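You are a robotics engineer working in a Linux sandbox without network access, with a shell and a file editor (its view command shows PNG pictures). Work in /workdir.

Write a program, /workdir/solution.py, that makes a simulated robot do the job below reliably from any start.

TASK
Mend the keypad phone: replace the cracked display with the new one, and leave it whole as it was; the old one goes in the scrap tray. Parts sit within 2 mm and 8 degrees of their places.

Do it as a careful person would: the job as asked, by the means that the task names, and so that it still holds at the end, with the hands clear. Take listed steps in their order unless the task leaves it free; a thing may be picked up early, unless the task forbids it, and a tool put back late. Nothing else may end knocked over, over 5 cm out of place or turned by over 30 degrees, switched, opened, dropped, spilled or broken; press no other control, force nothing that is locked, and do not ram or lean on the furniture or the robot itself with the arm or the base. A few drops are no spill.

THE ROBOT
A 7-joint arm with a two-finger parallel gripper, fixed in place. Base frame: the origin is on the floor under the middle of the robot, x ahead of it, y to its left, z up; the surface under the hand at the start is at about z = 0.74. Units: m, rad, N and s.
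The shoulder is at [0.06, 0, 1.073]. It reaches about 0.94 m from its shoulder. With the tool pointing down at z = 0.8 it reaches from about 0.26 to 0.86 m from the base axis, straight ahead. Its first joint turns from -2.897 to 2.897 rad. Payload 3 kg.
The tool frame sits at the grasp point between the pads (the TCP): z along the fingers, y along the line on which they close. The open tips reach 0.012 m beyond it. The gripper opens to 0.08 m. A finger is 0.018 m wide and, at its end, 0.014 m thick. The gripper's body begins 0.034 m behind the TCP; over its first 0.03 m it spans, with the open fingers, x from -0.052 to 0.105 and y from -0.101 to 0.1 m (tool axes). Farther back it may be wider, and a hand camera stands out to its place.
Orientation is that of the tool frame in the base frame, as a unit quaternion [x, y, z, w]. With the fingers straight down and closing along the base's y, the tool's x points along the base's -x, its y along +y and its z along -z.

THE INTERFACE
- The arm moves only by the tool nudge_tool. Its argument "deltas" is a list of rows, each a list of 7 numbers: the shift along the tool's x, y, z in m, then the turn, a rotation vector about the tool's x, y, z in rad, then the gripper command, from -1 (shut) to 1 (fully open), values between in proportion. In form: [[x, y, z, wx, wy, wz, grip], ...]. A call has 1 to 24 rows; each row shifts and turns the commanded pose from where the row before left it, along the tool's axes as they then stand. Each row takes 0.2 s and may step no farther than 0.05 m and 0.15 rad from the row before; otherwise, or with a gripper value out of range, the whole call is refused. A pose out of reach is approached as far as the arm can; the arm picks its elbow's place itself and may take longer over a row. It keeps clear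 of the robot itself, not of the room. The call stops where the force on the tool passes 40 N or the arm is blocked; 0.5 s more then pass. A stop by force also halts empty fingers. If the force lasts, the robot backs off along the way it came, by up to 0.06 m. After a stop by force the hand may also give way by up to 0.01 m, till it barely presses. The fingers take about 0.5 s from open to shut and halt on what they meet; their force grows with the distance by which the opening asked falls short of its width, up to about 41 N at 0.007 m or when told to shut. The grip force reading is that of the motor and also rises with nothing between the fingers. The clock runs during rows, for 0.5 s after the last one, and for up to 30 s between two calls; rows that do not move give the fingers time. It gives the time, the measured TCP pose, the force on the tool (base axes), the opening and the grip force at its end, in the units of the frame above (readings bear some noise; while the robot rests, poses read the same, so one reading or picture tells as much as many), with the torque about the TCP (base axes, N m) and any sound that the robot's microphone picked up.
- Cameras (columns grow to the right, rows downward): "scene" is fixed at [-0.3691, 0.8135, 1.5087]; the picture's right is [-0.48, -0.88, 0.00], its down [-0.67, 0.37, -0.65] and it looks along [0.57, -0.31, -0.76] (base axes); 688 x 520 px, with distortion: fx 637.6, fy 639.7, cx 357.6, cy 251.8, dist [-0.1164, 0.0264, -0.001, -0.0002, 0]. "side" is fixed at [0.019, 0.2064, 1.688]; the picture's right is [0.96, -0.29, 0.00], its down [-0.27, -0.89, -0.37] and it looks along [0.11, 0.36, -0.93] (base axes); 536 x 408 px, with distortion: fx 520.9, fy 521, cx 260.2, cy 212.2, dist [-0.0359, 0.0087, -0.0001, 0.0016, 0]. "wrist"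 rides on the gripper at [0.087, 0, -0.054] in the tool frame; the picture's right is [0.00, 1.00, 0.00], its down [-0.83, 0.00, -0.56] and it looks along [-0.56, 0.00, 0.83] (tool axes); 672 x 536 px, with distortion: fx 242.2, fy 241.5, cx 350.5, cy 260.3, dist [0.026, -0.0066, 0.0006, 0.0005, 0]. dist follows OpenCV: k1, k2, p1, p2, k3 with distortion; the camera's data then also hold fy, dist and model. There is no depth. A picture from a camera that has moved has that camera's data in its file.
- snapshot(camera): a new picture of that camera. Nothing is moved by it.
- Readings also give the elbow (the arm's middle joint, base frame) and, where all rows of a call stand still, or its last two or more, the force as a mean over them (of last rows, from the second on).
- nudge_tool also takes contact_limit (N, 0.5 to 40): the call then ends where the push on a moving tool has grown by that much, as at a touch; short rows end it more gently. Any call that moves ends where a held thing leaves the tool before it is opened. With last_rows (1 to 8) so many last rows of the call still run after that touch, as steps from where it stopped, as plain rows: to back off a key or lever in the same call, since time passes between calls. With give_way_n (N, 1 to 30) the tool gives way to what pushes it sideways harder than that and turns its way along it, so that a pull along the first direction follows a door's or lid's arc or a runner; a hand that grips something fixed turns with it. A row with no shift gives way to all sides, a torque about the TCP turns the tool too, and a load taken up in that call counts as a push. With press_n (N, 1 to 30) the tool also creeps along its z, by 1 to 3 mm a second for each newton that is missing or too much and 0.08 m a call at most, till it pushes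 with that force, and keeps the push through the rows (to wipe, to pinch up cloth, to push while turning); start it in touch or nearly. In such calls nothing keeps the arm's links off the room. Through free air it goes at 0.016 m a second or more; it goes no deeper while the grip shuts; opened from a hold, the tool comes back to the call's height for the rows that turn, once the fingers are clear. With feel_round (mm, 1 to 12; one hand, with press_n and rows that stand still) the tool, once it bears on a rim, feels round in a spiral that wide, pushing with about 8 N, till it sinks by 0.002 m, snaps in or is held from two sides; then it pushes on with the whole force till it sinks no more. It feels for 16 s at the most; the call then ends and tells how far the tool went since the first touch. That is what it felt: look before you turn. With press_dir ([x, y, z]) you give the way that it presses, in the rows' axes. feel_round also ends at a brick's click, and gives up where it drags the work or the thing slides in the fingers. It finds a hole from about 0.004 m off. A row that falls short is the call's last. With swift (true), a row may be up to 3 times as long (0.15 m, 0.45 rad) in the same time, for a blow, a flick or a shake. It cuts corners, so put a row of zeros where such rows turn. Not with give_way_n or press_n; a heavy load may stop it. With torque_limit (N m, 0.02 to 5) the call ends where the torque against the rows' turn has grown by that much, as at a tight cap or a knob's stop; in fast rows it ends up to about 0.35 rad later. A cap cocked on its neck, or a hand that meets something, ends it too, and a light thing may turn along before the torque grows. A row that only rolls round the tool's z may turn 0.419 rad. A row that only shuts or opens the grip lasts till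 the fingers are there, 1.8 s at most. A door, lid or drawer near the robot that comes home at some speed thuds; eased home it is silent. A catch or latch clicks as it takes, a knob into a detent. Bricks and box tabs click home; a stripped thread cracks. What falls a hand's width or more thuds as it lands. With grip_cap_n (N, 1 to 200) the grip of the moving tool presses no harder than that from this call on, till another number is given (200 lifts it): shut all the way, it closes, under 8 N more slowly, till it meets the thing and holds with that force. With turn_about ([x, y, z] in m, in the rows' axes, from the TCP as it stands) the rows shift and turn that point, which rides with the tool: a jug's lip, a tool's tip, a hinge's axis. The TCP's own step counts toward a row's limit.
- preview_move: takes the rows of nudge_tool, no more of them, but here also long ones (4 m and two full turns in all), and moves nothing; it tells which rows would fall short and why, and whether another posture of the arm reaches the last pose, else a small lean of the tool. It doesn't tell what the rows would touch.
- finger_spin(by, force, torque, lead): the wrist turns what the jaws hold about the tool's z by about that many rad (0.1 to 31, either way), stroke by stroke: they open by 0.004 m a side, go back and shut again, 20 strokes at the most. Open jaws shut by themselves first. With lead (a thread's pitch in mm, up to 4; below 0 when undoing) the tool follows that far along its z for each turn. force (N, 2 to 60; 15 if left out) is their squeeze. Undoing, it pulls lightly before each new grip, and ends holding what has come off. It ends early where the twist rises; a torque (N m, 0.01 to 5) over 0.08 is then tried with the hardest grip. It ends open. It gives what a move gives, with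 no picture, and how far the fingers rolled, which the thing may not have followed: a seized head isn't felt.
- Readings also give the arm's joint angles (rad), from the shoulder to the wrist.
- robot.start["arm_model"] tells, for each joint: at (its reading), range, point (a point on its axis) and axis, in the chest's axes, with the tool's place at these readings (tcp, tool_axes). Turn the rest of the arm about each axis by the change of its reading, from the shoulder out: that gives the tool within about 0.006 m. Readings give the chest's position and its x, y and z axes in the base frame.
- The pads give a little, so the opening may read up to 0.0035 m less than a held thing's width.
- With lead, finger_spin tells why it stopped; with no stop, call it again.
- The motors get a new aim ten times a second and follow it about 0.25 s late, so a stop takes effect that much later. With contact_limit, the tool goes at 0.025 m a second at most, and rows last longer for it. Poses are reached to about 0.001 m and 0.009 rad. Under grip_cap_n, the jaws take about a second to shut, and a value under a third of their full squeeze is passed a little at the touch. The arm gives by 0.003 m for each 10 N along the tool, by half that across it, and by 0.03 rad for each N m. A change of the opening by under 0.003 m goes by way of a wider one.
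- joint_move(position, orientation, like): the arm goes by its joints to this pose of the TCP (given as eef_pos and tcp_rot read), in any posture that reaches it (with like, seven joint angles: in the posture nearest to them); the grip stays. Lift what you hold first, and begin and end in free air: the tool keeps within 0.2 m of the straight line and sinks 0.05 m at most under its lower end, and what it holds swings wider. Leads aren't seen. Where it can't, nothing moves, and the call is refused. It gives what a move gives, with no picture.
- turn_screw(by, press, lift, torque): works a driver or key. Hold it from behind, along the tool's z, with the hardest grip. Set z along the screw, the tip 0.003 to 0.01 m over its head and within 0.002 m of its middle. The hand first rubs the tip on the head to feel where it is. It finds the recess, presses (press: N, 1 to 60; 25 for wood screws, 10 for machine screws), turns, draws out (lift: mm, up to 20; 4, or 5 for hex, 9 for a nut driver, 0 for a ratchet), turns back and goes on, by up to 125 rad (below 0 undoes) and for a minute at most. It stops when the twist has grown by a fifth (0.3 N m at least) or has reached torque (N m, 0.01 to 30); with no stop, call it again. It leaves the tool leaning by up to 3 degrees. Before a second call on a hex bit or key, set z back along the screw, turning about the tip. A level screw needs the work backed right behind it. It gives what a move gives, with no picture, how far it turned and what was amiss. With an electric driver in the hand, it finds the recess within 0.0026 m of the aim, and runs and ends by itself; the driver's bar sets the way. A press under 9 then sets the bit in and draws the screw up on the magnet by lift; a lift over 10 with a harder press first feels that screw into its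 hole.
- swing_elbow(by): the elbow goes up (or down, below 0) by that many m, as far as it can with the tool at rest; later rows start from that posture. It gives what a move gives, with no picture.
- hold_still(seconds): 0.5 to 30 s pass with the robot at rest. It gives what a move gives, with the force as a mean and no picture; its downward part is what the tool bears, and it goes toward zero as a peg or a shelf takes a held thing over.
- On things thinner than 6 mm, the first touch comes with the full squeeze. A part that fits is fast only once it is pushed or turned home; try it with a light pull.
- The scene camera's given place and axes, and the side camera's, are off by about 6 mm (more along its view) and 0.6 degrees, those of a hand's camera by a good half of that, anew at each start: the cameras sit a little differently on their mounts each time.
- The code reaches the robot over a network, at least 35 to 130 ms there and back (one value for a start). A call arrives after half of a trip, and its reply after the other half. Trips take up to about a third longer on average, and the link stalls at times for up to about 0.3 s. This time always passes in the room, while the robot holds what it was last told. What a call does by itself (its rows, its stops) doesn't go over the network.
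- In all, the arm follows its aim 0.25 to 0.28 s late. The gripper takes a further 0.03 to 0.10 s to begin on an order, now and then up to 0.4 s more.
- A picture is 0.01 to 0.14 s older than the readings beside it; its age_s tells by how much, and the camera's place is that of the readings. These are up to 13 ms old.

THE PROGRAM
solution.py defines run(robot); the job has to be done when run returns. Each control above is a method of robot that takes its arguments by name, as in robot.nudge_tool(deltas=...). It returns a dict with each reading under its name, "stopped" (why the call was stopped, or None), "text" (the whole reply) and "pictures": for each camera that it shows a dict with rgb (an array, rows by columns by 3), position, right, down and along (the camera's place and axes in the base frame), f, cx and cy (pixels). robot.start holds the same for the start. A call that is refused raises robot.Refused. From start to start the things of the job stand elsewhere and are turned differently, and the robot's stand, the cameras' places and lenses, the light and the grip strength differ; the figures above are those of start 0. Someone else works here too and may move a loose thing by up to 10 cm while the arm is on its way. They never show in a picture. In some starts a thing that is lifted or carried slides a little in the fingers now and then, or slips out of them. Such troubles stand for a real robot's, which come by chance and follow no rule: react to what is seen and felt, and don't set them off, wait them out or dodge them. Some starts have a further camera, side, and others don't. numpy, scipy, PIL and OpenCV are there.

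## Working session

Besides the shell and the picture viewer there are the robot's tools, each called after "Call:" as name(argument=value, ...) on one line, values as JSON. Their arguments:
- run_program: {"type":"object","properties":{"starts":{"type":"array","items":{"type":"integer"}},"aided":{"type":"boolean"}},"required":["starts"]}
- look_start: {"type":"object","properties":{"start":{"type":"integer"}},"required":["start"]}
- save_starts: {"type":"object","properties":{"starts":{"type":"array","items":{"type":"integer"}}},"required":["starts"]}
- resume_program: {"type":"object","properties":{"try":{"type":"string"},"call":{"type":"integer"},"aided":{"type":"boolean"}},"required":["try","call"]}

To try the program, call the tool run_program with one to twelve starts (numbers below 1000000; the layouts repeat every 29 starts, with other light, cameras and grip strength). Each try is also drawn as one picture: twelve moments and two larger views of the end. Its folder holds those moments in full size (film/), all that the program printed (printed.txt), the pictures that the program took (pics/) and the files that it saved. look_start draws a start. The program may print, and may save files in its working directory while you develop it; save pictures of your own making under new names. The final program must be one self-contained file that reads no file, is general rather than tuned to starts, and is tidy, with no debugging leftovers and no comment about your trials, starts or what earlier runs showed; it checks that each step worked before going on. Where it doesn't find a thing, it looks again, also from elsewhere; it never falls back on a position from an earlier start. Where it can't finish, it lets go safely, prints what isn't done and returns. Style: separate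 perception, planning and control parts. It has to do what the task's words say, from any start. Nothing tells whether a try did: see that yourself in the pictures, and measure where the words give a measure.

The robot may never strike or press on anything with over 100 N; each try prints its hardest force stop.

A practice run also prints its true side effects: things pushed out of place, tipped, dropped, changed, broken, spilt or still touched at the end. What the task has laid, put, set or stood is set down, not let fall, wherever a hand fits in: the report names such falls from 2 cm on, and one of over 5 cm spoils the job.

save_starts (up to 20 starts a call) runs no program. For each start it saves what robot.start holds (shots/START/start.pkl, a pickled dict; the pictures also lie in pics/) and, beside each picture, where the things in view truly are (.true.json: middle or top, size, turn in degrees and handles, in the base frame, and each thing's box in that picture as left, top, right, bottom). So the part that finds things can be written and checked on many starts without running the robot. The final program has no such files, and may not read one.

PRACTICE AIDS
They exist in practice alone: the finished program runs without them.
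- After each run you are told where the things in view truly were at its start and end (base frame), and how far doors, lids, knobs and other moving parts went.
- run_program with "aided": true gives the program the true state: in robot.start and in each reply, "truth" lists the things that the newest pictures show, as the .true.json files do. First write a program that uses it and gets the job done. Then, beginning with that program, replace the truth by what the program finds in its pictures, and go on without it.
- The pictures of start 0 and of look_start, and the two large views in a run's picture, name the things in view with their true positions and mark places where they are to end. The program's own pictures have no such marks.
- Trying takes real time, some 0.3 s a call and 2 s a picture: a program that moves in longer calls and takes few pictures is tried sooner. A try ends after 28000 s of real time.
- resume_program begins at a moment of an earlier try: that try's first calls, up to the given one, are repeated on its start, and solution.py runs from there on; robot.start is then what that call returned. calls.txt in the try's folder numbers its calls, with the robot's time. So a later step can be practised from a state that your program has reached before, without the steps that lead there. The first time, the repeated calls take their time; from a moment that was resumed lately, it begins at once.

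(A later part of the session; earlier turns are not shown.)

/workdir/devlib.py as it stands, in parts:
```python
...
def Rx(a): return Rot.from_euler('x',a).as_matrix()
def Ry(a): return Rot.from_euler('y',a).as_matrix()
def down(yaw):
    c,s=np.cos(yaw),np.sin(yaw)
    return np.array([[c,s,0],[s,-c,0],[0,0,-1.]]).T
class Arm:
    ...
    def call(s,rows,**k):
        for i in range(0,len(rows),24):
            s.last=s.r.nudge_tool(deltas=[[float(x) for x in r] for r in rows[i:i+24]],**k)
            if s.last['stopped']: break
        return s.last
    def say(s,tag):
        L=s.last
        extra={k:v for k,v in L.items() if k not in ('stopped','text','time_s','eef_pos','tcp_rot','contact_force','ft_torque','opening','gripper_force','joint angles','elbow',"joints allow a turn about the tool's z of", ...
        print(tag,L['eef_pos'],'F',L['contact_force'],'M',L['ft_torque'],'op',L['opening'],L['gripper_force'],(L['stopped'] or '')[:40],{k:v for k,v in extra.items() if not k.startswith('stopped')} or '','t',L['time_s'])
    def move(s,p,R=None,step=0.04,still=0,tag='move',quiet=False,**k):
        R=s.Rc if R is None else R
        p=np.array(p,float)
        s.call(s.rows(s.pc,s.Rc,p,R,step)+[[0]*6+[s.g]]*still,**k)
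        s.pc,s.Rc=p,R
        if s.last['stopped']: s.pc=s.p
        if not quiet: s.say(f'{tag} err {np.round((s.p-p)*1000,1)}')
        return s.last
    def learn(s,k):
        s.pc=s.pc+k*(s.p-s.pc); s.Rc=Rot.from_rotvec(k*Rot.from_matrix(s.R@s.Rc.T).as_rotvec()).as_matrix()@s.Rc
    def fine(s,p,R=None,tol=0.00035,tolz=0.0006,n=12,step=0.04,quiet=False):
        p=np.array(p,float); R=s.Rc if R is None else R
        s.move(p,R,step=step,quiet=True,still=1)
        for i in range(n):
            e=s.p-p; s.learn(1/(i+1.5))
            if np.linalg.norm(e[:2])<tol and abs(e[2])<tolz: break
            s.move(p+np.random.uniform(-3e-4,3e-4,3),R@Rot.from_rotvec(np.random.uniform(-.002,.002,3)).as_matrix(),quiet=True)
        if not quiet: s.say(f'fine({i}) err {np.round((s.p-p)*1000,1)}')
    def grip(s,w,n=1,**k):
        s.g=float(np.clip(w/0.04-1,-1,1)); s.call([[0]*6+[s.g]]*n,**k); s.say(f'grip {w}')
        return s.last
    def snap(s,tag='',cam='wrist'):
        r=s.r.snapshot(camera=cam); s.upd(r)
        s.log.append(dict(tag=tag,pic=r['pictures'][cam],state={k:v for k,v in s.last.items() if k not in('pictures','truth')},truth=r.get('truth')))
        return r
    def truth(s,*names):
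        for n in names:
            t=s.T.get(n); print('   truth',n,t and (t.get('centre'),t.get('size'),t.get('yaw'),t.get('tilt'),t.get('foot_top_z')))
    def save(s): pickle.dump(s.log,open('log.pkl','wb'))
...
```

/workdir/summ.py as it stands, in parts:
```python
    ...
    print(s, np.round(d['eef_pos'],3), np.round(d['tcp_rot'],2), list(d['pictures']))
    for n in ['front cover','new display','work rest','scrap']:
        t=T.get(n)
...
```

```bash
cd /workdir; cat >> devlib.py <<'E'
    def relax(s):
        F=np.array(s.last.get('mean force',s.last['contact_force']))
        s.pc=s.p-F*[0.00015,0.00015,0.0003]
    def pick(s,p,R,w,cap=20,tag=''):
        p=np.array(p); s.move(np.r_[p[:2],0.82],R,quiet=True); s.grip(w+0.008,n=2)
        s.move(p+[0,0,0.005],R,step=0.02,quiet=True,still=1); s.learn(0.6)
        s.fine(p,R,tolz=0.0003,tol=0.0006)
        s.grip(0,n=5,grip_cap_n=cap)
        s.move(s.pc+[0,0,0.006],step=0.001,tag='lift')
        s.move(np.r_[s.pc[:2],0.82],step=0.015,quiet=True)
    def put(s,p,R,w):
        p=np.array(p); s.move(np.r_[p[:2],0.82],R,quiet=True,step=0.03)
        s.move(p+[0,0,0.008],R,step=0.02,quiet=True,still=1); s.learn(0.6)
        s.fine(p+[0,0,0.004],R,tolz=0.001,tol=0.0007)
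        s.move(p-[0,0,0.004],R,step=0.001,contact_limit=2.5,tag='set')
        s.grip(w+0.008,n=3); s.move(np.r_[s.pc[:2],0.82],step=0.015,quiet=True)
    def tuck(s,p,R,half,sg,outer,tilt,inset=0.0015,over=0.0008,f=2.5,fin=6,names=()):
        """p: TCP when seated; half: part half sizes; low corner sg"""
        p=np.array(p); sx,sy=sg
        Q=Ry(sx*tilt[0])@Rx(-sy*tilt[1])
        corner=p+[sx*half[0],sy*half[1],-0.014]
        d=np.array([sx,sy,0.])*(1 if outer else -1)
        pt=corner+Q@(p-corner)
        s.move(np.r_[p[:2],0.82],R,quiet=True,step=0.03)
        s.move(pt+d*inset+[0,0,0.009],Q@R,step=0.02,quiet=True,still=1); s.learn(0.6)
        s.fine(pt+d*inset+[0,0,0.006],Q@R,tol=0.0005,tolz=0.001)
        ref=lambda q:np.round((s.p-q)*1000,1)
        s.call([[0]*6+[-1]]*7,press_n=f); s.say(f'down {ref(pt)}'); 
        rows=s.rows(s.pc,s.Rc,s.pc-d*(inset+over),s.Rc,step=0.0006)
        s.call(rows+[[0]*6+[-1]]*3,press_n=f); s.pc=s.pc-d*(inset+over); s.say(f'slid {ref(pt)}')
        rows=s.rows(s.pc,s.Rc,s.pc+(p-pt),R,turn=0.008)
        s.call(rows+[[0]*6+[-1]]*3,press_n=f); s.pc=s.pc+(p-pt); s.Rc=R; s.say(f'flat {ref(p)}')
        rows=s.rows(s.pc,s.Rc,s.pc+d*over*0.7,R,step=0.0004)
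        s.call(rows+[[0]*6+[-1]]*5,press_n=fin); s.say(f'home {ref(p)}')
        s.snap('home'); s.truth(*names); s.relax()
E
cat > solution.py <<'E'
import sys; sys.path.insert(0,'/workdir')
from devlib import *
def run(robot):
    a=Arm(robot)
    c=np.array([0.12,0.5993,0]); m=c+[-0.155,-0.015,0]
    R=down(-np.pi/2); D=np.radians
    a.move(c+[0,0,0.95],R,quiet=True)
    a.pick(c+[0,0,0.7838],R,0.052,cap=200); a.put(m+[0.035,0.055,0.7668],R,0.052); a.snap();a.truth('front cover')
    a.pick(c+[0,-0.028,0.7845],R,0.04); a.put(m+[-0.04,0.092,0.7675],R,0.04); a.snap();a.truth('keypad','menu rocker')
    a.pick(c+[0,0.0225,0.7842],R,0.039); a.put(m+[-0.04,0.015,0.767],R,0.039); a.snap();a.truth('display frame','ear speaker')
    a.pick(c+[0,0.0215,0.784],R,0.036); a.put([0.237,0.643,0.758],R,0.036)
    a.pick([0.197,0.4675,0.767],down(-np.pi/2+D(8)),0.036); a.snap();a.truth('new display')
    print('=== display')
    a.tuck(c+[0,0.0215,0.784],R,(0.018,0.021),(1,1),False,(D(2),D(2)),names=['new display'])
    a.grip(0.044,n=3); a.move(np.r_[a.pc[:2],0.82],step=0.015,quiet=True); a.snap('display in'); a.truth('new display')
    print('=== frame')
    a.pick(m+[-0.04,0.015,0.767],R,0.039); a.snap();a.truth('display frame','ear speaker')
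    a.tuck(c+[0,0.0225,0.7842],R,(0.0195,0.023),(1,1),True,(D(2),D(2)),fin=12,names=['display frame','ear speaker','new display'])
    a.grip(0.047,n=3); a.move(np.r_[a.pc[:2],0.82],step=0.015,quiet=True); a.snap('frame in'); a.truth('display frame')
    print('=== keypad')
    a.pick(m+[-0.04,0.092,0.7675],R,0.04); a.snap();a.truth('keypad','menu rocker')
    a.tuck(c+[0,-0.028,0.7845],R,(0.02,0.0245),(1,-1),False,(D(2),D(2)),names=['keypad','menu rocker'])
    a.grip(0.048,n=3); a.move(np.r_[a.pc[:2],0.82],step=0.015,quiet=True); a.snap('keypad in'); a.truth('keypad')
    print('=== cover')
    a.pick(m+[0.035,0.055,0.7668],R,0.052,cap=200); a.snap();a.truth('front cover')
    a.tuck(c+[0,0,0.7838],R,(0.025,0.058),(1,1),True,(D(2),D(1)),fin=15,names=['front cover','keypad','menu rocker'])
    a.grip(0.06,n=3); a.move(np.r_[a.pc[:2],0.82],step=0.015,quiet=True); a.snap('cover in'); a.truth('front cover')
    a.save()
E
```

```text
(no output)
```

Call:
run_program(starts=[0], aided=true)

```text
start 0: the program ran to its end; ended at 250 s after 212 calls; force stops 0; side effects: none; picture: runs/013_start0/film.png
truly, at the start (base frame, m): new display middle [0.197, 0.468, 0.755], turned 8.0 degrees; keypad middle [0.12, 0.572, 0.774], turned 0.0 degrees; menu rocker middle [0.12, 0.588, 0.777], turned 0.0 degrees; display frame middle [0.12, 0.625, 0.773], turned 0.0 degrees; front cover middle [0.12, 0.6, 0.774], turned 0.0 degrees; cracked display middle [0.12, 0.621, 0.772], turned 0.0 degrees; scrap top [0.237, 0.643, 0.744], turned -46.0 degrees; thumb nut middle [-0.193, 0.529, 0.752], turned 180.0 degrees; nylon washer middle [-0.238, 0.481, 0.755], turned 0.0 degrees; thumb nut middle [-0.193, 0.582, 0.752], turned 180.0 degrees;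 nylon washer middle [-0.238, 0.547, 0.755], turned 0.0 degrees; work rest middle [-0.035, 0.585, 0.75], turned 0.0 degrees; corner block middle [-0.301, 0.48, 0.753], turned 0.0 degrees; thumb nut middle [-0.193, 0.634, 0.752], turned 180.0 degrees; nylon washer middle [-0.238, 0.613, 0.755], turned 0.0 degrees; fittings board middle [-0.25, 0.58, 0.746], turned 0.0 degrees
truly, at the end (base frame, m): new display middle [0.12, 0.621, 0.772], turned 1.0 degrees; keypad middle [0.12, 0.572, 0.774], turned 0.0 degrees; menu rocker middle [0.12, 0.587, 0.777], turned 0.0 degrees; display frame middle [0.12, 0.625, 0.773], turned 0.0 degrees; front cover middle [0.12, 0.6, 0.774], turned 0.0 degrees; cracked display middle [0.237, 0.644, 0.746], turned 0.0 degrees; scrap top [0.237, 0.643, 0.744], turned -46.0 degrees; scrap tray middle [0.237, 0.643, 0.751], turned -46.0 degrees; work rest middle [-0.035, 0.585, 0.75], turned 0.0 degrees; display rest middle [0.197, 0.468, 0.746], turned 5.0 degrees; keypad phone leaflet middle [0.117, 0.846, 0.873], turned -1.0 degrees; thumb nut middle [-0.193, 0.582, 0.752], turned 180.0 degrees; thumb nut middle [-0.193, 0.634, 0.752], turned 180.0 degrees; thumb nut middle [-0.193, 0.529, 0.752], turned 180.0 degrees; thumb nut middle [-0.193, 0.687, 0.752], turned 180.0 degrees; nylon washer middle [-0.238, 0.613, 0.755], turned 0.0 degrees
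0.1203, 0.5708, 0.7843] F [0.4, 1.4, 3.3] M [0.05, 0.07, 0.02] op 0.0389 19.1  {'mean force': [-0.07, -0.06, 2.47]} t 201.6
home [ 0.  -0.1 -0.2] [0.12, 0.5712, 0.7843] F [1.2, -4.3, 5.4] M [0.07, 0.02, 0.02] op 0.0389 19.3  {'mean force': [1.2, -2.58, 6.12]} t 203.6
   truth keypad ([0.12, 0.573, 0.775], [0.04, 0.049, 0.008], 0.0, 1, [0.77, 0.779])
   truth menu rocker ([0.121, 0.589, 0.778], [0.015, 0.012, 0.005], 1.0, 5, [0.775, 0.781])
grip 0.048 [0.1201, 0.571, 0.7844] F [0.3, -0.4, -0.1] M [0.03, -0.01, 0.0] op 0.048 0.1  {'mean force': [-0.06, 0.07, -0.14]} t 205.3
   truth keypad ([0.12, 0.573, 0.775], [0.04, 0.049, 0.008], 0.0, 1, [0.77, 0.779])
=== cover
grip 0.06 [-0.0015, 0.6381, 0.8187] F [0.2, 0.0, 0.2] M [0.0, -0.03, 0.01] op 0.0599 0.1  {'mean force': [0.01, 0.2, -0.24]} t 209.2
fine(9) err [-0.3 -0.5  0.3] [-0.0003, 0.6388, 0.7671] F [0.0, -0.7, 0.2] M [-0.01, -0.02, -0.01] op 0.0599 0.0   t 218.9
grip 0 [0.0008, 0.6386, 0.7673] F [-0.7, 0.1, -0.9] M [-0.01, 0.02, -0.02] op 0.0493 40.8  {'mean force': [-0.1, 0.11, -0.11]} t 220.7
lift err [ 1.8 -1.5  0.2] [0.0018, 0.6377, 0.7732] F [-0.2, 0.5, -0.4] M [-0.02, -0.02, 0.0] op 0.0493 41.0   t 222.5
   truth front cover ([0.001, 0.638, 0.812], [0.05, 0.116, 0.008], 0.0, 2, [0.807, 0.817])
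fine(11) err [-0.1 -0.8 -0.3] [0.1219, 0.6003, 0.7914] F [1.5, -0.4, -0.3] M [0.0, -0.03, 0.03] op 0.0493 40.5   t 237.4
down [ 1.3  0.6 -0.3] [0.1218, 0.6002, 0.7854] F [-2.4, -0.1, 2.1] M [0.11, 0.05, 0.0] op 0.0493 41.1  {'mean force': [-0.56, -0.37, 0.49]} t 239.3
slid [ 0.4 -0.5 -0.5] [0.1209, 0.5991, 0.7852] F [1.4, 4.2, 2.9] M [0.11, -0.02, -0.01] op 0.0493 41.1  {'mean force': [1.07, 4.57, 1.94]} t 241.7
flat [-0.4 -1.2  1.6] [0.1196, 0.5981, 0.7854] F [1.7, 2.4, 1.7] M [0.12, -0.05, -0.03] op 0.0493 41.0  {'mean force': [1.15, 1.79, 2.29]} t 244.1
home [ 0.2  0.2 -0.3] [0.1202, 0.5995, 0.7835] F [2.5, -1.6, 14.2] M [0.09, 0.67, -0.02] op 0.0491 41.0  {'mean force': [2.16, -2.4, 14.28], 'heard': 'snap'} t 246.1
   truth front cover ([0.12, 0.6, 0.774], [0.05, 0.116, 0.008], 0.0, 1, [0.77, 0.778])
   truth keypad ([0.12, 0.572, 0.774], [0.04, 0.049, 0.008], 0.0, 0, [0.77, 0.778])
   truth menu rocker ([0.12, 0.587, 0.777], [0.015, 0.012, 0.005], 0.0, 0, [0.775, 0.78])
grip 0.06 [0.1203, 0.5994, 0.7835] F [0.3, 0.9, -0.2] M [-0.03, 0.0, -0.04] op 0.0606 0.0  {'mean force': [-0.05, 0.07, 0.04], 'heard': 'pop'} t 248.5
   truth front cover ([0.12, 0.6, 0.774], [0.05, 0.116, 0.008], 0.0, 0, [0.77, 0.778])
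```

```bash
cd /workdir; d=$(ls -d runs/* | tail -1); echo $d; cut -c1-220 $d/printed.txt | grep -v "^grip 0\.0" | sed "s/'mean force'/mf/" | head -66
```

```text
runs/013_start0
fine(0) err [ 0.2  0.5 -0.1] [0.1202, 0.5998, 0.7837] F [-0.5, -0.1, 0.2] M [0.0, -0.02, -0.01] op 0.0597 0.0   t 8.2
grip 0 [0.1202, 0.5998, 0.7837] F [0.2, -1.4, 0.5] M [-0.03, -0.03, -0.03] op 0.0493 40.6  {mf: [0.28, 0.13, 0.08]} t 10.4
lift err [ 0.3 -0.7 -0.7] [0.1204, 0.5989, 0.789] F [-0.1, 0.1, -0.8] M [0.01, -0.01, 0.0] op 0.0493 40.8  {'heard': 'pop'} t 12.2
fine(0) err [ 0.3 -0.4 -0.3] [0.0003, 0.6389, 0.7705] F [0.1, -0.1, 0.1] M [-0.01, 0.0, -0.01] op 0.0493 40.8   t 17.4
set err [-0.2 -0.1  4. ] [-0.0002, 0.6392, 0.7668] F [-1.2, -0.3, 0.3] M [-0.02, 0.01, -0.01] op 0.0493 40.7 stopped in row 5: the force on the tool   t 19.0
   truth front cover ([0.0, 0.64, 0.757], [0.05, 0.116, 0.008], 0.0, 0, [0.753, 0.761])
fine(11) err [ 0.   0.3 -0.5] [0.12, 0.5716, 0.784] F [0.4, -1.1, 0.2] M [0.01, 0.0, 0.0] op 0.0482 0.0   t 36.0
grip 0 [0.1202, 0.5716, 0.784] F [-0.2, -1.5, 0.6] M [-0.02, 0.02, -0.03] op 0.0422 20.9  {mf: [0.15, 0.24, -0.11]} t 38.0
lift err [-1.  -0.4 -0.2] [0.119, 0.5707, 0.7906] F [-0.1, -0.2, -0.3] M [-0.01, 0.01, -0.01] op 0.039 18.5   t 40.4
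fine(0) err [ 0.1  0.1 -0.5] [-0.0749, 0.6764, 0.771] F [-0.5, 0.4, -0.6] M [0.0, 0.02, 0.02] op 0.039 18.8   t 46.1
set err [-0.4  0.9  4. ] [-0.0754, 0.6772, 0.7675] F [0.0, 0.7, 0.3] M [0.01, 0.02, 0.0] op 0.039 19.0 stopped in row 7: the force on the tool   t 48.0
   truth keypad ([-0.076, 0.678, 0.757], [0.04, 0.049, 0.008], 0.0, 0, [0.753, 0.761])
   truth menu rocker ([-0.075, 0.694, 0.76], [0.015, 0.012, 0.005], 0.0, 0, [0.758, 0.763])
fine(1) err [ 0.3 -0.4  0.1] [0.1203, 0.6214, 0.7843] F [0.2, -0.3, -0.3] M [-0.01, 0.0, -0.02] op 0.0469 0.0   t 57.2
grip 0 [0.1203, 0.6213, 0.7844] F [0.6, 0.2, 0.7] M [-0.03, 0.03, 0.01] op 0.0388 18.9  {mf: [0.18, 0.24, -0.08]} t 59.2
lift err [-0.2 -1.1 -0.7] [0.12, 0.6206, 0.7896] F [-0.1, -0.2, 0.7] M [0.0, -0.01, -0.02] op 0.0388 19.3  {'heard': 'pop'} t 61.0
fine(0) err [-0.1 -0.6 -0.8] [-0.0751, 0.5987, 0.7702] F [-0.1, 0.1, -0.6] M [-0.01, -0.03, 0.02] op 0.0388 19.0   t 66.4
set err [-0.1  1.4  4.3] [-0.0751, 0.6007, 0.7673] F [-0.4, 0.8, 0.9] M [0.02, 0.01, 0.02] op 0.0388 19.6 stopped in row 5: the force on the tool   t 68.0
   truth display frame ([-0.075, 0.604, 0.756], [0.039, 0.06, 0.005], 0.0, 0, [0.753, 0.758])
   truth ear speaker ([-0.075, 0.628, 0.757], [0.016, 0.009, 0.004], 0.0, 0, [0.755, 0.759])
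fine(7) err [ 0.5 -0.2  0.1] [0.1205, 0.6206, 0.7841] F [0.0, -0.3, 0.1] M [0.0, 0.03, 0.0] op 0.0438 0.1   t 81.3
grip 0 [0.1203, 0.6208, 0.7833] F [-1.8, 0.3, -0.2] M [-0.02, 0.02, 0.01] op 0.0383 17.5  {mf: [-0.49, 0.41, 0.11]} t 83.1
lift err [ 0.2 -0.1 -6.5] [0.1203, 0.6207, 0.7835] F [-0.6, 2.2, -12.4] M [0.07, -0.01, -0.12] op 0.0378 17.4   t 84.9
fine(0) err [-0.1  0.1  0. ] [0.2369, 0.6431, 0.762] F [-0.6, -0.4, -0.4] M [-0.01, 0.0, -0.02] op 0.0351 18.3   t 89.8
set err [0.5 0.5 4.7] [0.2375, 0.6435, 0.7587] F [-0.1, 0.3, 0.1] M [0.01, -0.04, 0.04] op 0.0351 18.3 stopped in row 6: the force on the tool   t 91.7
fine(11) err [-0.3 -0.4 -0.2] [0.1967, 0.4671, 0.7668] F [0.0, 1.1, 0.2] M [-0.01, -0.04, 0.02] op 0.0439 0.1   t 108.4
grip 0 [0.1967, 0.4671, 0.7667] F [0.4, -0.2, 0.0] M [0.0, 0.02, 0.01] op 0.0353 19.7  {mf: [0.07, -0.03, -0.12]} t 110.4
lift err [-0.2 -1.6 -0.1] [0.1966, 0.466, 0.7726] F [0.9, 0.1, -0.6] M [-0.04, -0.01, -0.02] op 0.0353 20.2   t 112.2
   truth new display ([0.197, 0.465, 0.81], [0.036, 0.042, 0.004], 9.0, 1, [0.807, 0.812])
=== display
fine(0) err [-0.1 -0.1 -0.1] [0.1189, 0.6197, 0.7912] F [0.6, 0.0, 0.0] M [-0.02, 0.03, 0.03] op 0.0353 19.4   t 117.6
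down [-1.9 -2.1 -0. ] [0.1186, 0.6192, 0.7853] F [0.3, 0.1, 2.9] M [-0.04, -0.04, -0.03] op 0.0353 20.4  {mf: [-0.27, -0.29, 0.68]} t 119.6
slid [ 0.1 -0.6 -0.4] [0.1206, 0.6207, 0.7849] F [-0.2, -3.4, 1.6] M [0.0, -0.02, -0.01] op 0.0353 19.8  {mf: [-1.06, -3.04, 2.33]} t 122.0
flat [ 0.5 -0.1 -0.3] [0.1205, 0.6207, 0.7837] F [0.4, -0.4, 2.9] M [-0.08, -0.06, 0.0] op 0.0353 19.2  {mf: [-0.23, -1.16, 2.37]} t 124.6
home [ 0.5 -0.2 -0.3] [0.1205, 0.6206, 0.7837] F [-0.1, 0.5, 6.0] M [-0.08, -0.06, 0.0] op 0.0353 19.9  {mf: [0.7, 0.39, 6.18]} t 126.6
   truth new display ([0.12, 0.621, 0.772], [0.036, 0.042, 0.004], 0.0, 1, [0.77, 0.775])
   truth new display ([0.12, 0.621, 0.772], [0.036, 0.042, 0.004], 0.0, 0, [0.77, 0.774])
=== frame
fine(11) err [-0.1 -0.9  0.2] [-0.0751, 0.5984, 0.7672] F [0.5, 0.7, -0.4] M [0.05, 0.0, -0.02] op 0.0469 0.0   t 144.1
grip 0 [-0.0751, 0.5984, 0.7671] F [-0.5, 0.7, -0.5] M [0.02, 0.02, 0.01] op 0.0389 20.1  {mf: [0.09, 0.32, 0.1]} t 146.1
lift err [-1.1  1.  -1.1] [-0.0758, 0.6, 0.772] F [0.0, 0.1, 0.3] M [0.03, 0.02, -0.02] op 0.0389 20.4   t 147.9
   truth display frame ([-0.077, 0.604, 0.807], [0.039, 0.06, 0.005], 0.0, 0, [0.805, 0.81])
   truth ear speaker ([-0.078, 0.629, 0.809], [0.016, 0.009, 0.004], -1.0, 4, [0.807, 0.812])
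fine(3) err [0.5 0.1 0.7] [0.1225, 0.6239, 0.7924] F [-0.7, -0.3, 0.2] M [-0.01, -0.05, 0.0] op 0.0389 20.4   t 155.9
down [1.9 1.7 1.4] [0.1224, 0.624, 0.7871] F [0.2, 0.5, 2.8] M [-0.09, -0.07, 0.01] op 0.0389 20.0  {mf: [-0.04, 0.11, 0.86]} t 157.9
slid [-0.5 -1.5  1.5] [0.12, 0.6208, 0.7872] F [-0.5, -0.3, 2.0] M [-0.05, -0.02, 0.0] op 0.0389 20.0  {mf: [0.01, 0.03, 2.35]} t 160.3
flat [-0.3 -1.4  3.5] [0.1197, 0.6204, 0.7877] F [0.4, 0.4, 2.8] M [-0.07, 0.01, -0.04] op 0.0389 20.1  {mf: [-0.19, 0.14, 3.05]} t 162.7
home [ 0.4 -0.1  1.3] [0.1204, 0.6217, 0.7855] F [-0.5, -2.2, 10.3] M [-0.12, 0.0, -0.02] op 0.0389 20.1  {mf: [-0.5, -3.37, 10.68]} t 164.7
   truth display frame ([0.12, 0.627, 0.774], [0.039, 0.06, 0.005], 0.0, 4, [0.77, 0.779])
   truth ear speaker ([0.12, 0.652, 0.775], [0.016, 0.009, 0.004], -2.0, 5, [0.772, 0.778])
   truth new display ([0.121, 0.621, 0.772], [0.036, 0.042, 0.004], 0.0, 1, [0.77, 0.774])
   truth display frame ([0.121, 0.627, 0.775], [0.039, 0.06, 0.005], 0.0, 4, [0.77, 0.779])
=== keypad
fine(1) err [-0.4  0.  -0.3] [-0.0754, 0.6763, 0.7672] F [-0.9, 0.6, 0.0] M [0.0, -0.01, 0.01] op 0.0478 0.1   t 175.4
grip 0 [-0.0754, 0.6763, 0.7673] F [-0.5, 0.3, -0.2] M [-0.02, 0.02, -0.03] op 0.0389 18.9  {mf: [0.21, -0.07, 0.0]} t 177.4
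lift err [ 0.5 -0.1 -0.9] [-0.0746, 0.6762, 0.7724] F [-0.3, 0.2, -0.6] M [0.01, 0.0, 0.01] op 0.0389 18.4   t 179.2
   truth keypad ([-0.073, 0.677, 0.809], [0.04, 0.049, 0.008], 0.0, 2, [0.804, 0.814])
   truth menu rocker ([-0.073, 0.693, 0.813], [0.015, 0.012, 0.005], 1.0, 6, [0.809, 0.816])
fine(11) err [-0.8  0.   1.7] [0.1182, 0.5723, 0.7937] F [-0.5, 0.4, 0.3] M [-0.01, 0.01, -0.03] op 0.0389 19.7   t 194.6
down [-1.8  2.2  0.5] [0.1187, 0.573, 0.7865] F [-0.5, -0.2, 1.0] M [0.01, -0.01, 0.0] op 0.0389 18.7  {mf: [0.01, 0.16, 0.11]} t 196.6
slid [-0.4 -0.8 -0.9] [0.1201, 0.57, 0.7851] F [-0.1, -0.2, -0.5] M [0.0, 0.0, 0.0] op 0.0389 19.4  {mf: [-0.27, 0.14, 0.82]} t 199.0
flat [ 0.3 -0.5 -0.2] [0.1203, 0.5708, 0.7843] F [0.4, 1.4, 3.3] M [0.05, 0.07, 0.02] op 0.0389 19.1  {mf: [-0.07, -0.06, 2.47]} t 201.6
home [ 0.  -0.1 -0.2] [0.12, 0.5712, 0.7843] F [1.2, -4.3, 5.4] M [0.07, 0.02, 0.02] op 0.0389 19.3  {mf: [1.2, -2.58, 6.12]} t 203.6
   truth keypad ([0.12, 0.573, 0.775], [0.04, 0.049, 0.008], 0.0, 1, [0.77, 0.779])
   truth menu rocker ([0.121, 0.589, 0.778], [0.015, 0.012, 0.005], 1.0, 5, [0.775, 0.781])
   truth keypad ([0.12, 0.573, 0.775], [0.04, 0.049, 0.008], 0.0, 1, [0.77, 0.779])
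```

```bash
cd /workdir; ls; cat devlib.py; cat solution.py
```

```text
__pycache__
ba.py
ba2.py
devlib.py
mont.py
pics
runs
shots
solution.py
start0
summ.py
v
vis.py
import numpy as np, cv2, json, pickle
from scipy.spatial.transform import Rotation as Rot
np.set_printoptions(suppress=True,linewidth=200)
def Rz(a): return Rot.from_euler('z',a).as_matrix()
def Rx(a): return Rot.from_euler('x',a).as_matrix()
def Ry(a): return Rot.from_euler('y',a).as_matrix()
def down(yaw):
    c,s=np.cos(yaw),np.sin(yaw)
    return np.array([[c,s,0],[s,-c,0],[0,0,-1.]]).T
class Arm:
    def __init__(s,robot,g=None):
        s.r=robot; s.last=robot.start; s.g=min(1,max(-1,s.last['opening']/0.04-1)) if g is None else g
        s.pc,s.Rc=s.p,s.R; s.log=[]; s.T={}; s.upd(robot.start)
    def upd(s,r):
        for t in r.get('truth') or []: s.T[t['name']]=t
    @property
    def p(s): return np.array(s.last['eef_pos'])
    @property
    def R(s): return Rot.from_quat(s.last['tcp_rot']).as_matrix()
    def rows(s,p0,R0,p,R,step=0.04,turn=0.13,g=None):
        rv=Rot.from_matrix(R0.T@R).as_rotvec()
        n=int(max(1,np.ceil(np.linalg.norm(p-p0)/step-1e-6),np.ceil(np.linalg.norm(rv)/turn)))
        out=[];Rc=R0
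        for i in range(n):
            out.append(list(Rc.T@(p-p0)/n)+list(rv/n)+[s.g if g is None else g]); Rc=Rc@Rot.from_rotvec(rv/n).as_matrix()
        return out
    def call(s,rows,**k):
        for i in range(0,len(rows),24):
            s.last=s.r.nudge_tool(deltas=[[float(x) for x in r] for r in rows[i:i+24]],**k)
            if s.last['stopped']: break
        return s.last
    def say(s,tag):
        L=s.last
        extra={k:v for k,v in L.items() if k not in ('stopped','text','time_s','eef_pos','tcp_rot','contact_force','ft_torque','opening','gripper_force','joint angles','elbow',"joints allow a turn about the tool's z of",'chest position','chest axes','truth','pictures')}
        print(tag,L['eef_pos'],'F',L['contact_force'],'M',L['ft_torque'],'op',L['opening'],L['gripper_force'],(L['stopped'] or '')[:40],{k:v for k,v in extra.items() if not k.startswith('stopped')} or '','t',L['time_s'])
    def move(s,p,R=None,step=0.04,still=0,tag='move',quiet=False,**k):
        R=s.Rc if R is None else R
        p=np.array(p,float)
        s.call(s.rows(s.pc,s.Rc,p,R,step)+[[0]*6+[s.g]]*still,**k)
        s.pc,s.Rc=p,R
        if s.last['stopped']: s.pc=s.p
        if not quiet: s.say(f'{tag} err {np.round((s.p-p)*1000,1)}')
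        return s.last
    def learn(s,k):
        s.pc=s.pc+k*(s.p-s.pc); s.Rc=Rot.from_rotvec(k*Rot.from_matrix(s.R@s.Rc.T).as_rotvec()).as_matrix()@s.Rc
    def fine(s,p,R=None,tol=0.00035,tolz=0.0006,n=12,step=0.04,quiet=False):
        p=np.array(p,float); R=s.Rc if R is None else R
        s.move(p,R,step=step,quiet=True,still=1)
        for i in range(n):
            e=s.p-p; s.learn(1/(i+1.5))
            if np.linalg.norm(e[:2])<tol and abs(e[2])<tolz: break
            s.move(p+np.random.uniform(-3e-4,3e-4,3),R@Rot.from_rotvec(np.random.uniform(-.002,.002,3)).as_matrix(),quiet=True)
        if not quiet: s.say(f'fine({i}) err {np.round((s.p-p)*1000,1)}')
    def grip(s,w,n=1,**k):
        s.g=float(np.clip(w/0.04-1,-1,1)); s.call([[0]*6+[s.g]]*n,**k); s.say(f'grip {w}')
        return s.last
    def snap(s,tag='',cam='wrist'):
        r=s.r.snapshot(camera=cam); s.upd(r)
        s.log.append(dict(tag=tag,pic=r['pictures'][cam],state={k:v for k,v in s.last.items() if k not in('pictures','truth')},truth=r.get('truth')))
        return r
    def truth(s,*names):
        for n in names:
            t=s.T.get(n); print('   truth',n,t and (t.get('centre'),t.get('size'),t.get('yaw'),t.get('tilt'),t.get('foot_top_z')))
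    def save(s): pickle.dump(s.log,open('log.pkl','wb'))
    def view(s,target,dist,yaw,tilt=0,roll=0,tag='',base=-np.pi/2,zmin=0.797):
        Rv=down(base+yaw)@Ry(tilt)@Rx(roll)
        along=Rv@np.array([-0.56,0,0.83]); cam=np.array(target)-along*dist
        p=cam-Rv@np.array([0.087,0,-0.054])
        assert p[2]>zmin,p
        s.move(p,Rv,still=3,quiet=True); s.snap(tag)
    def survey(s,t,tag):
        s.move(np.r_[s.pc[:2],max(s.pc[2],0.83)],quiet=True)
        s.grip(0.08)
        t=np.array(t); up=np.array([0,0,max(0,0.775-t[2])])
        t=t+up
        for yaw in (0,0.8,1.5): s.view(t,0.125,yaw,0.0,tag=tag)
        s.view(t,0.125,0.8,0.3,tag=tag); s.view(t,0.13,0,0.5,tag=tag); s.view(t,0.125,-0.8,0.3,tag=tag)
        for yaw in (-1.5,-0.8): s.view(t,0.125,yaw,0.0,tag=tag)
        s.move(np.r_[t[:2],0.83],down(-np.pi/2),quiet=True)
    def relax(s):
        F=np.array(s.last.get('mean force',s.last['contact_force']))
        s.pc=s.p-F*[0.00015,0.00015,0.0003]
    def pick(s,p,R,w,cap=20,tag=''):
        p=np.array(p); s.move(np.r_[p[:2],0.82],R,quiet=True); s.grip(w+0.008,n=2)
        s.move(p+[0,0,0.005],R,step=0.02,quiet=True,still=1); s.learn(0.6)
        s.fine(p,R,tolz=0.0003,tol=0.0006)
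        s.grip(0,n=5,grip_cap_n=cap)
        s.move(s.pc+[0,0,0.006],step=0.001,tag='lift')
        s.move(np.r_[s.pc[:2],0.82],step=0.015,quiet=True)
    def put(s,p,R,w):
        p=np.array(p); s.move(np.r_[p[:2],0.82],R,quiet=True,step=0.03)
        s.move(p+[0,0,0.008],R,step=0.02,quiet=True,still=1); s.learn(0.6)
        s.fine(p+[0,0,0.004],R,tolz=0.001,tol=0.0007)
        s.move(p-[0,0,0.004],R,step=0.001,contact_limit=2.5,tag='set')
        s.grip(w+0.008,n=3); s.move(np.r_[s.pc[:2],0.82],step=0.015,quiet=True)
    def tuck(s,p,R,half,sg,outer,tilt,inset=0.0015,over=0.0008,f=2.5,fin=6,names=()):
        """p: TCP when seated; half: part half sizes; low corner sg"""
        p=np.array(p); sx,sy=sg
        Q=Ry(sx*tilt[0])@Rx(-sy*tilt[1])
        corner=p+[sx*half[0],sy*half[1],-0.014]
        d=np.array([sx,sy,0.])*(1 if outer else -1)
        pt=corner+Q@(p-corner)
        s.move(np.r_[p[:2],0.82],R,quiet=True,step=0.03)
        s.move(pt+d*inset+[0,0,0.009],Q@R,step=0.02,quiet=True,still=1); s.learn(0.6)
        s.fine(pt+d*inset+[0,0,0.006],Q@R,tol=0.0005,tolz=0.001)
        ref=lambda q:np.round((s.p-q)*1000,1)
        s.call([[0]*6+[-1]]*7,press_n=f); s.say(f'down {ref(pt)}'); 
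        rows=s.rows(s.pc,s.Rc,s.pc-d*(inset+over),s.Rc,step=0.0006)
        s.call(rows+[[0]*6+[-1]]*3,press_n=f); s.pc=s.pc-d*(inset+over); s.say(f'slid {ref(pt)}')
        rows=s.rows(s.pc,s.Rc,s.pc+(p-pt),R,turn=0.008)
        s.call(rows+[[0]*6+[-1]]*3,press_n=f); s.pc=s.pc+(p-pt); s.Rc=R; s.say(f'flat {ref(p)}')
        rows=s.rows(s.pc,s.Rc,s.pc+d*over*0.7,R,step=0.0004)
        s.call(rows+[[0]*6+[-1]]*5,press_n=fin); s.say(f'home {ref(p)}')
        s.snap('home'); s.truth(*names); s.relax()
import sys; sys.path.insert(0,'/workdir')
from devlib import *
def run(robot):
    a=Arm(robot)
    c=np.array([0.12,0.5993,0]); m=c+[-0.155,-0.015,0]
    R=down(-np.pi/2); D=np.radians
    a.move(c+[0,0,0.95],R,quiet=True)
    a.pick(c+[0,0,0.7838],R,0.052,cap=200); a.put(m+[0.035,0.055,0.7668],R,0.052); a.snap();a.truth('front cover')
    a.pick(c+[0,-0.028,0.7845],R,0.04); a.put(m+[-0.04,0.092,0.7675],R,0.04); a.snap();a.truth('keypad','menu rocker')
    a.pick(c+[0,0.0225,0.7842],R,0.039); a.put(m+[-0.04,0.015,0.767],R,0.039); a.snap();a.truth('display frame','ear speaker')
    a.pick(c+[0,0.0215,0.784],R,0.036); a.put([0.237,0.643,0.758],R,0.036)
    a.pick([0.197,0.4675,0.767],down(-np.pi/2+D(8)),0.036); a.snap();a.truth('new display')
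    print('=== display')
    a.tuck(c+[0,0.0215,0.784],R,(0.018,0.021),(1,1),False,(D(2),D(2)),names=['new display'])
    a.grip(0.044,n=3); a.move(np.r_[a.pc[:2],0.82],step=0.015,quiet=True); a.snap('display in'); a.truth('new display')
    print('=== frame')
    a.pick(m+[-0.04,0.015,0.767],R,0.039); a.snap();a.truth('display frame','ear speaker')
    a.tuck(c+[0,0.0225,0.7842],R,(0.0195,0.023),(1,1),True,(D(2),D(2)),fin=12,names=['display frame','ear speaker','new display'])
    a.grip(0.047,n=3); a.move(np.r_[a.pc[:2],0.82],step=0.015,quiet=True); a.snap('frame in'); a.truth('display frame')
    print('=== keypad')
    a.pick(m+[-0.04,0.092,0.7675],R,0.04); a.snap();a.truth('keypad','menu rocker')
    a.tuck(c+[0,-0.028,0.7845],R,(0.02,0.0245),(1,-1),False,(D(2),D(2)),names=['keypad','menu rocker'])
    a.grip(0.048,n=3); a.move(np.r_[a.pc[:2],0.82],step=0.015,quiet=True); a.snap('keypad in'); a.truth('keypad')
    print('=== cover')
    a.pick(m+[0.035,0.055,0.7668],R,0.052,cap=200); a.snap();a.truth('front cover')
    a.tuck(c+[0,0,0.7838],R,(0.025,0.058),(1,1),True,(D(2),D(1)),fin=15,names=['front cover','keypad','menu rocker'])
    a.grip(0.06,n=3); a.move(np.r_[a.pc[:2],0.82],step=0.015,quiet=True); a.snap('cover in'); a.truth('front cover')
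    a.save()
```

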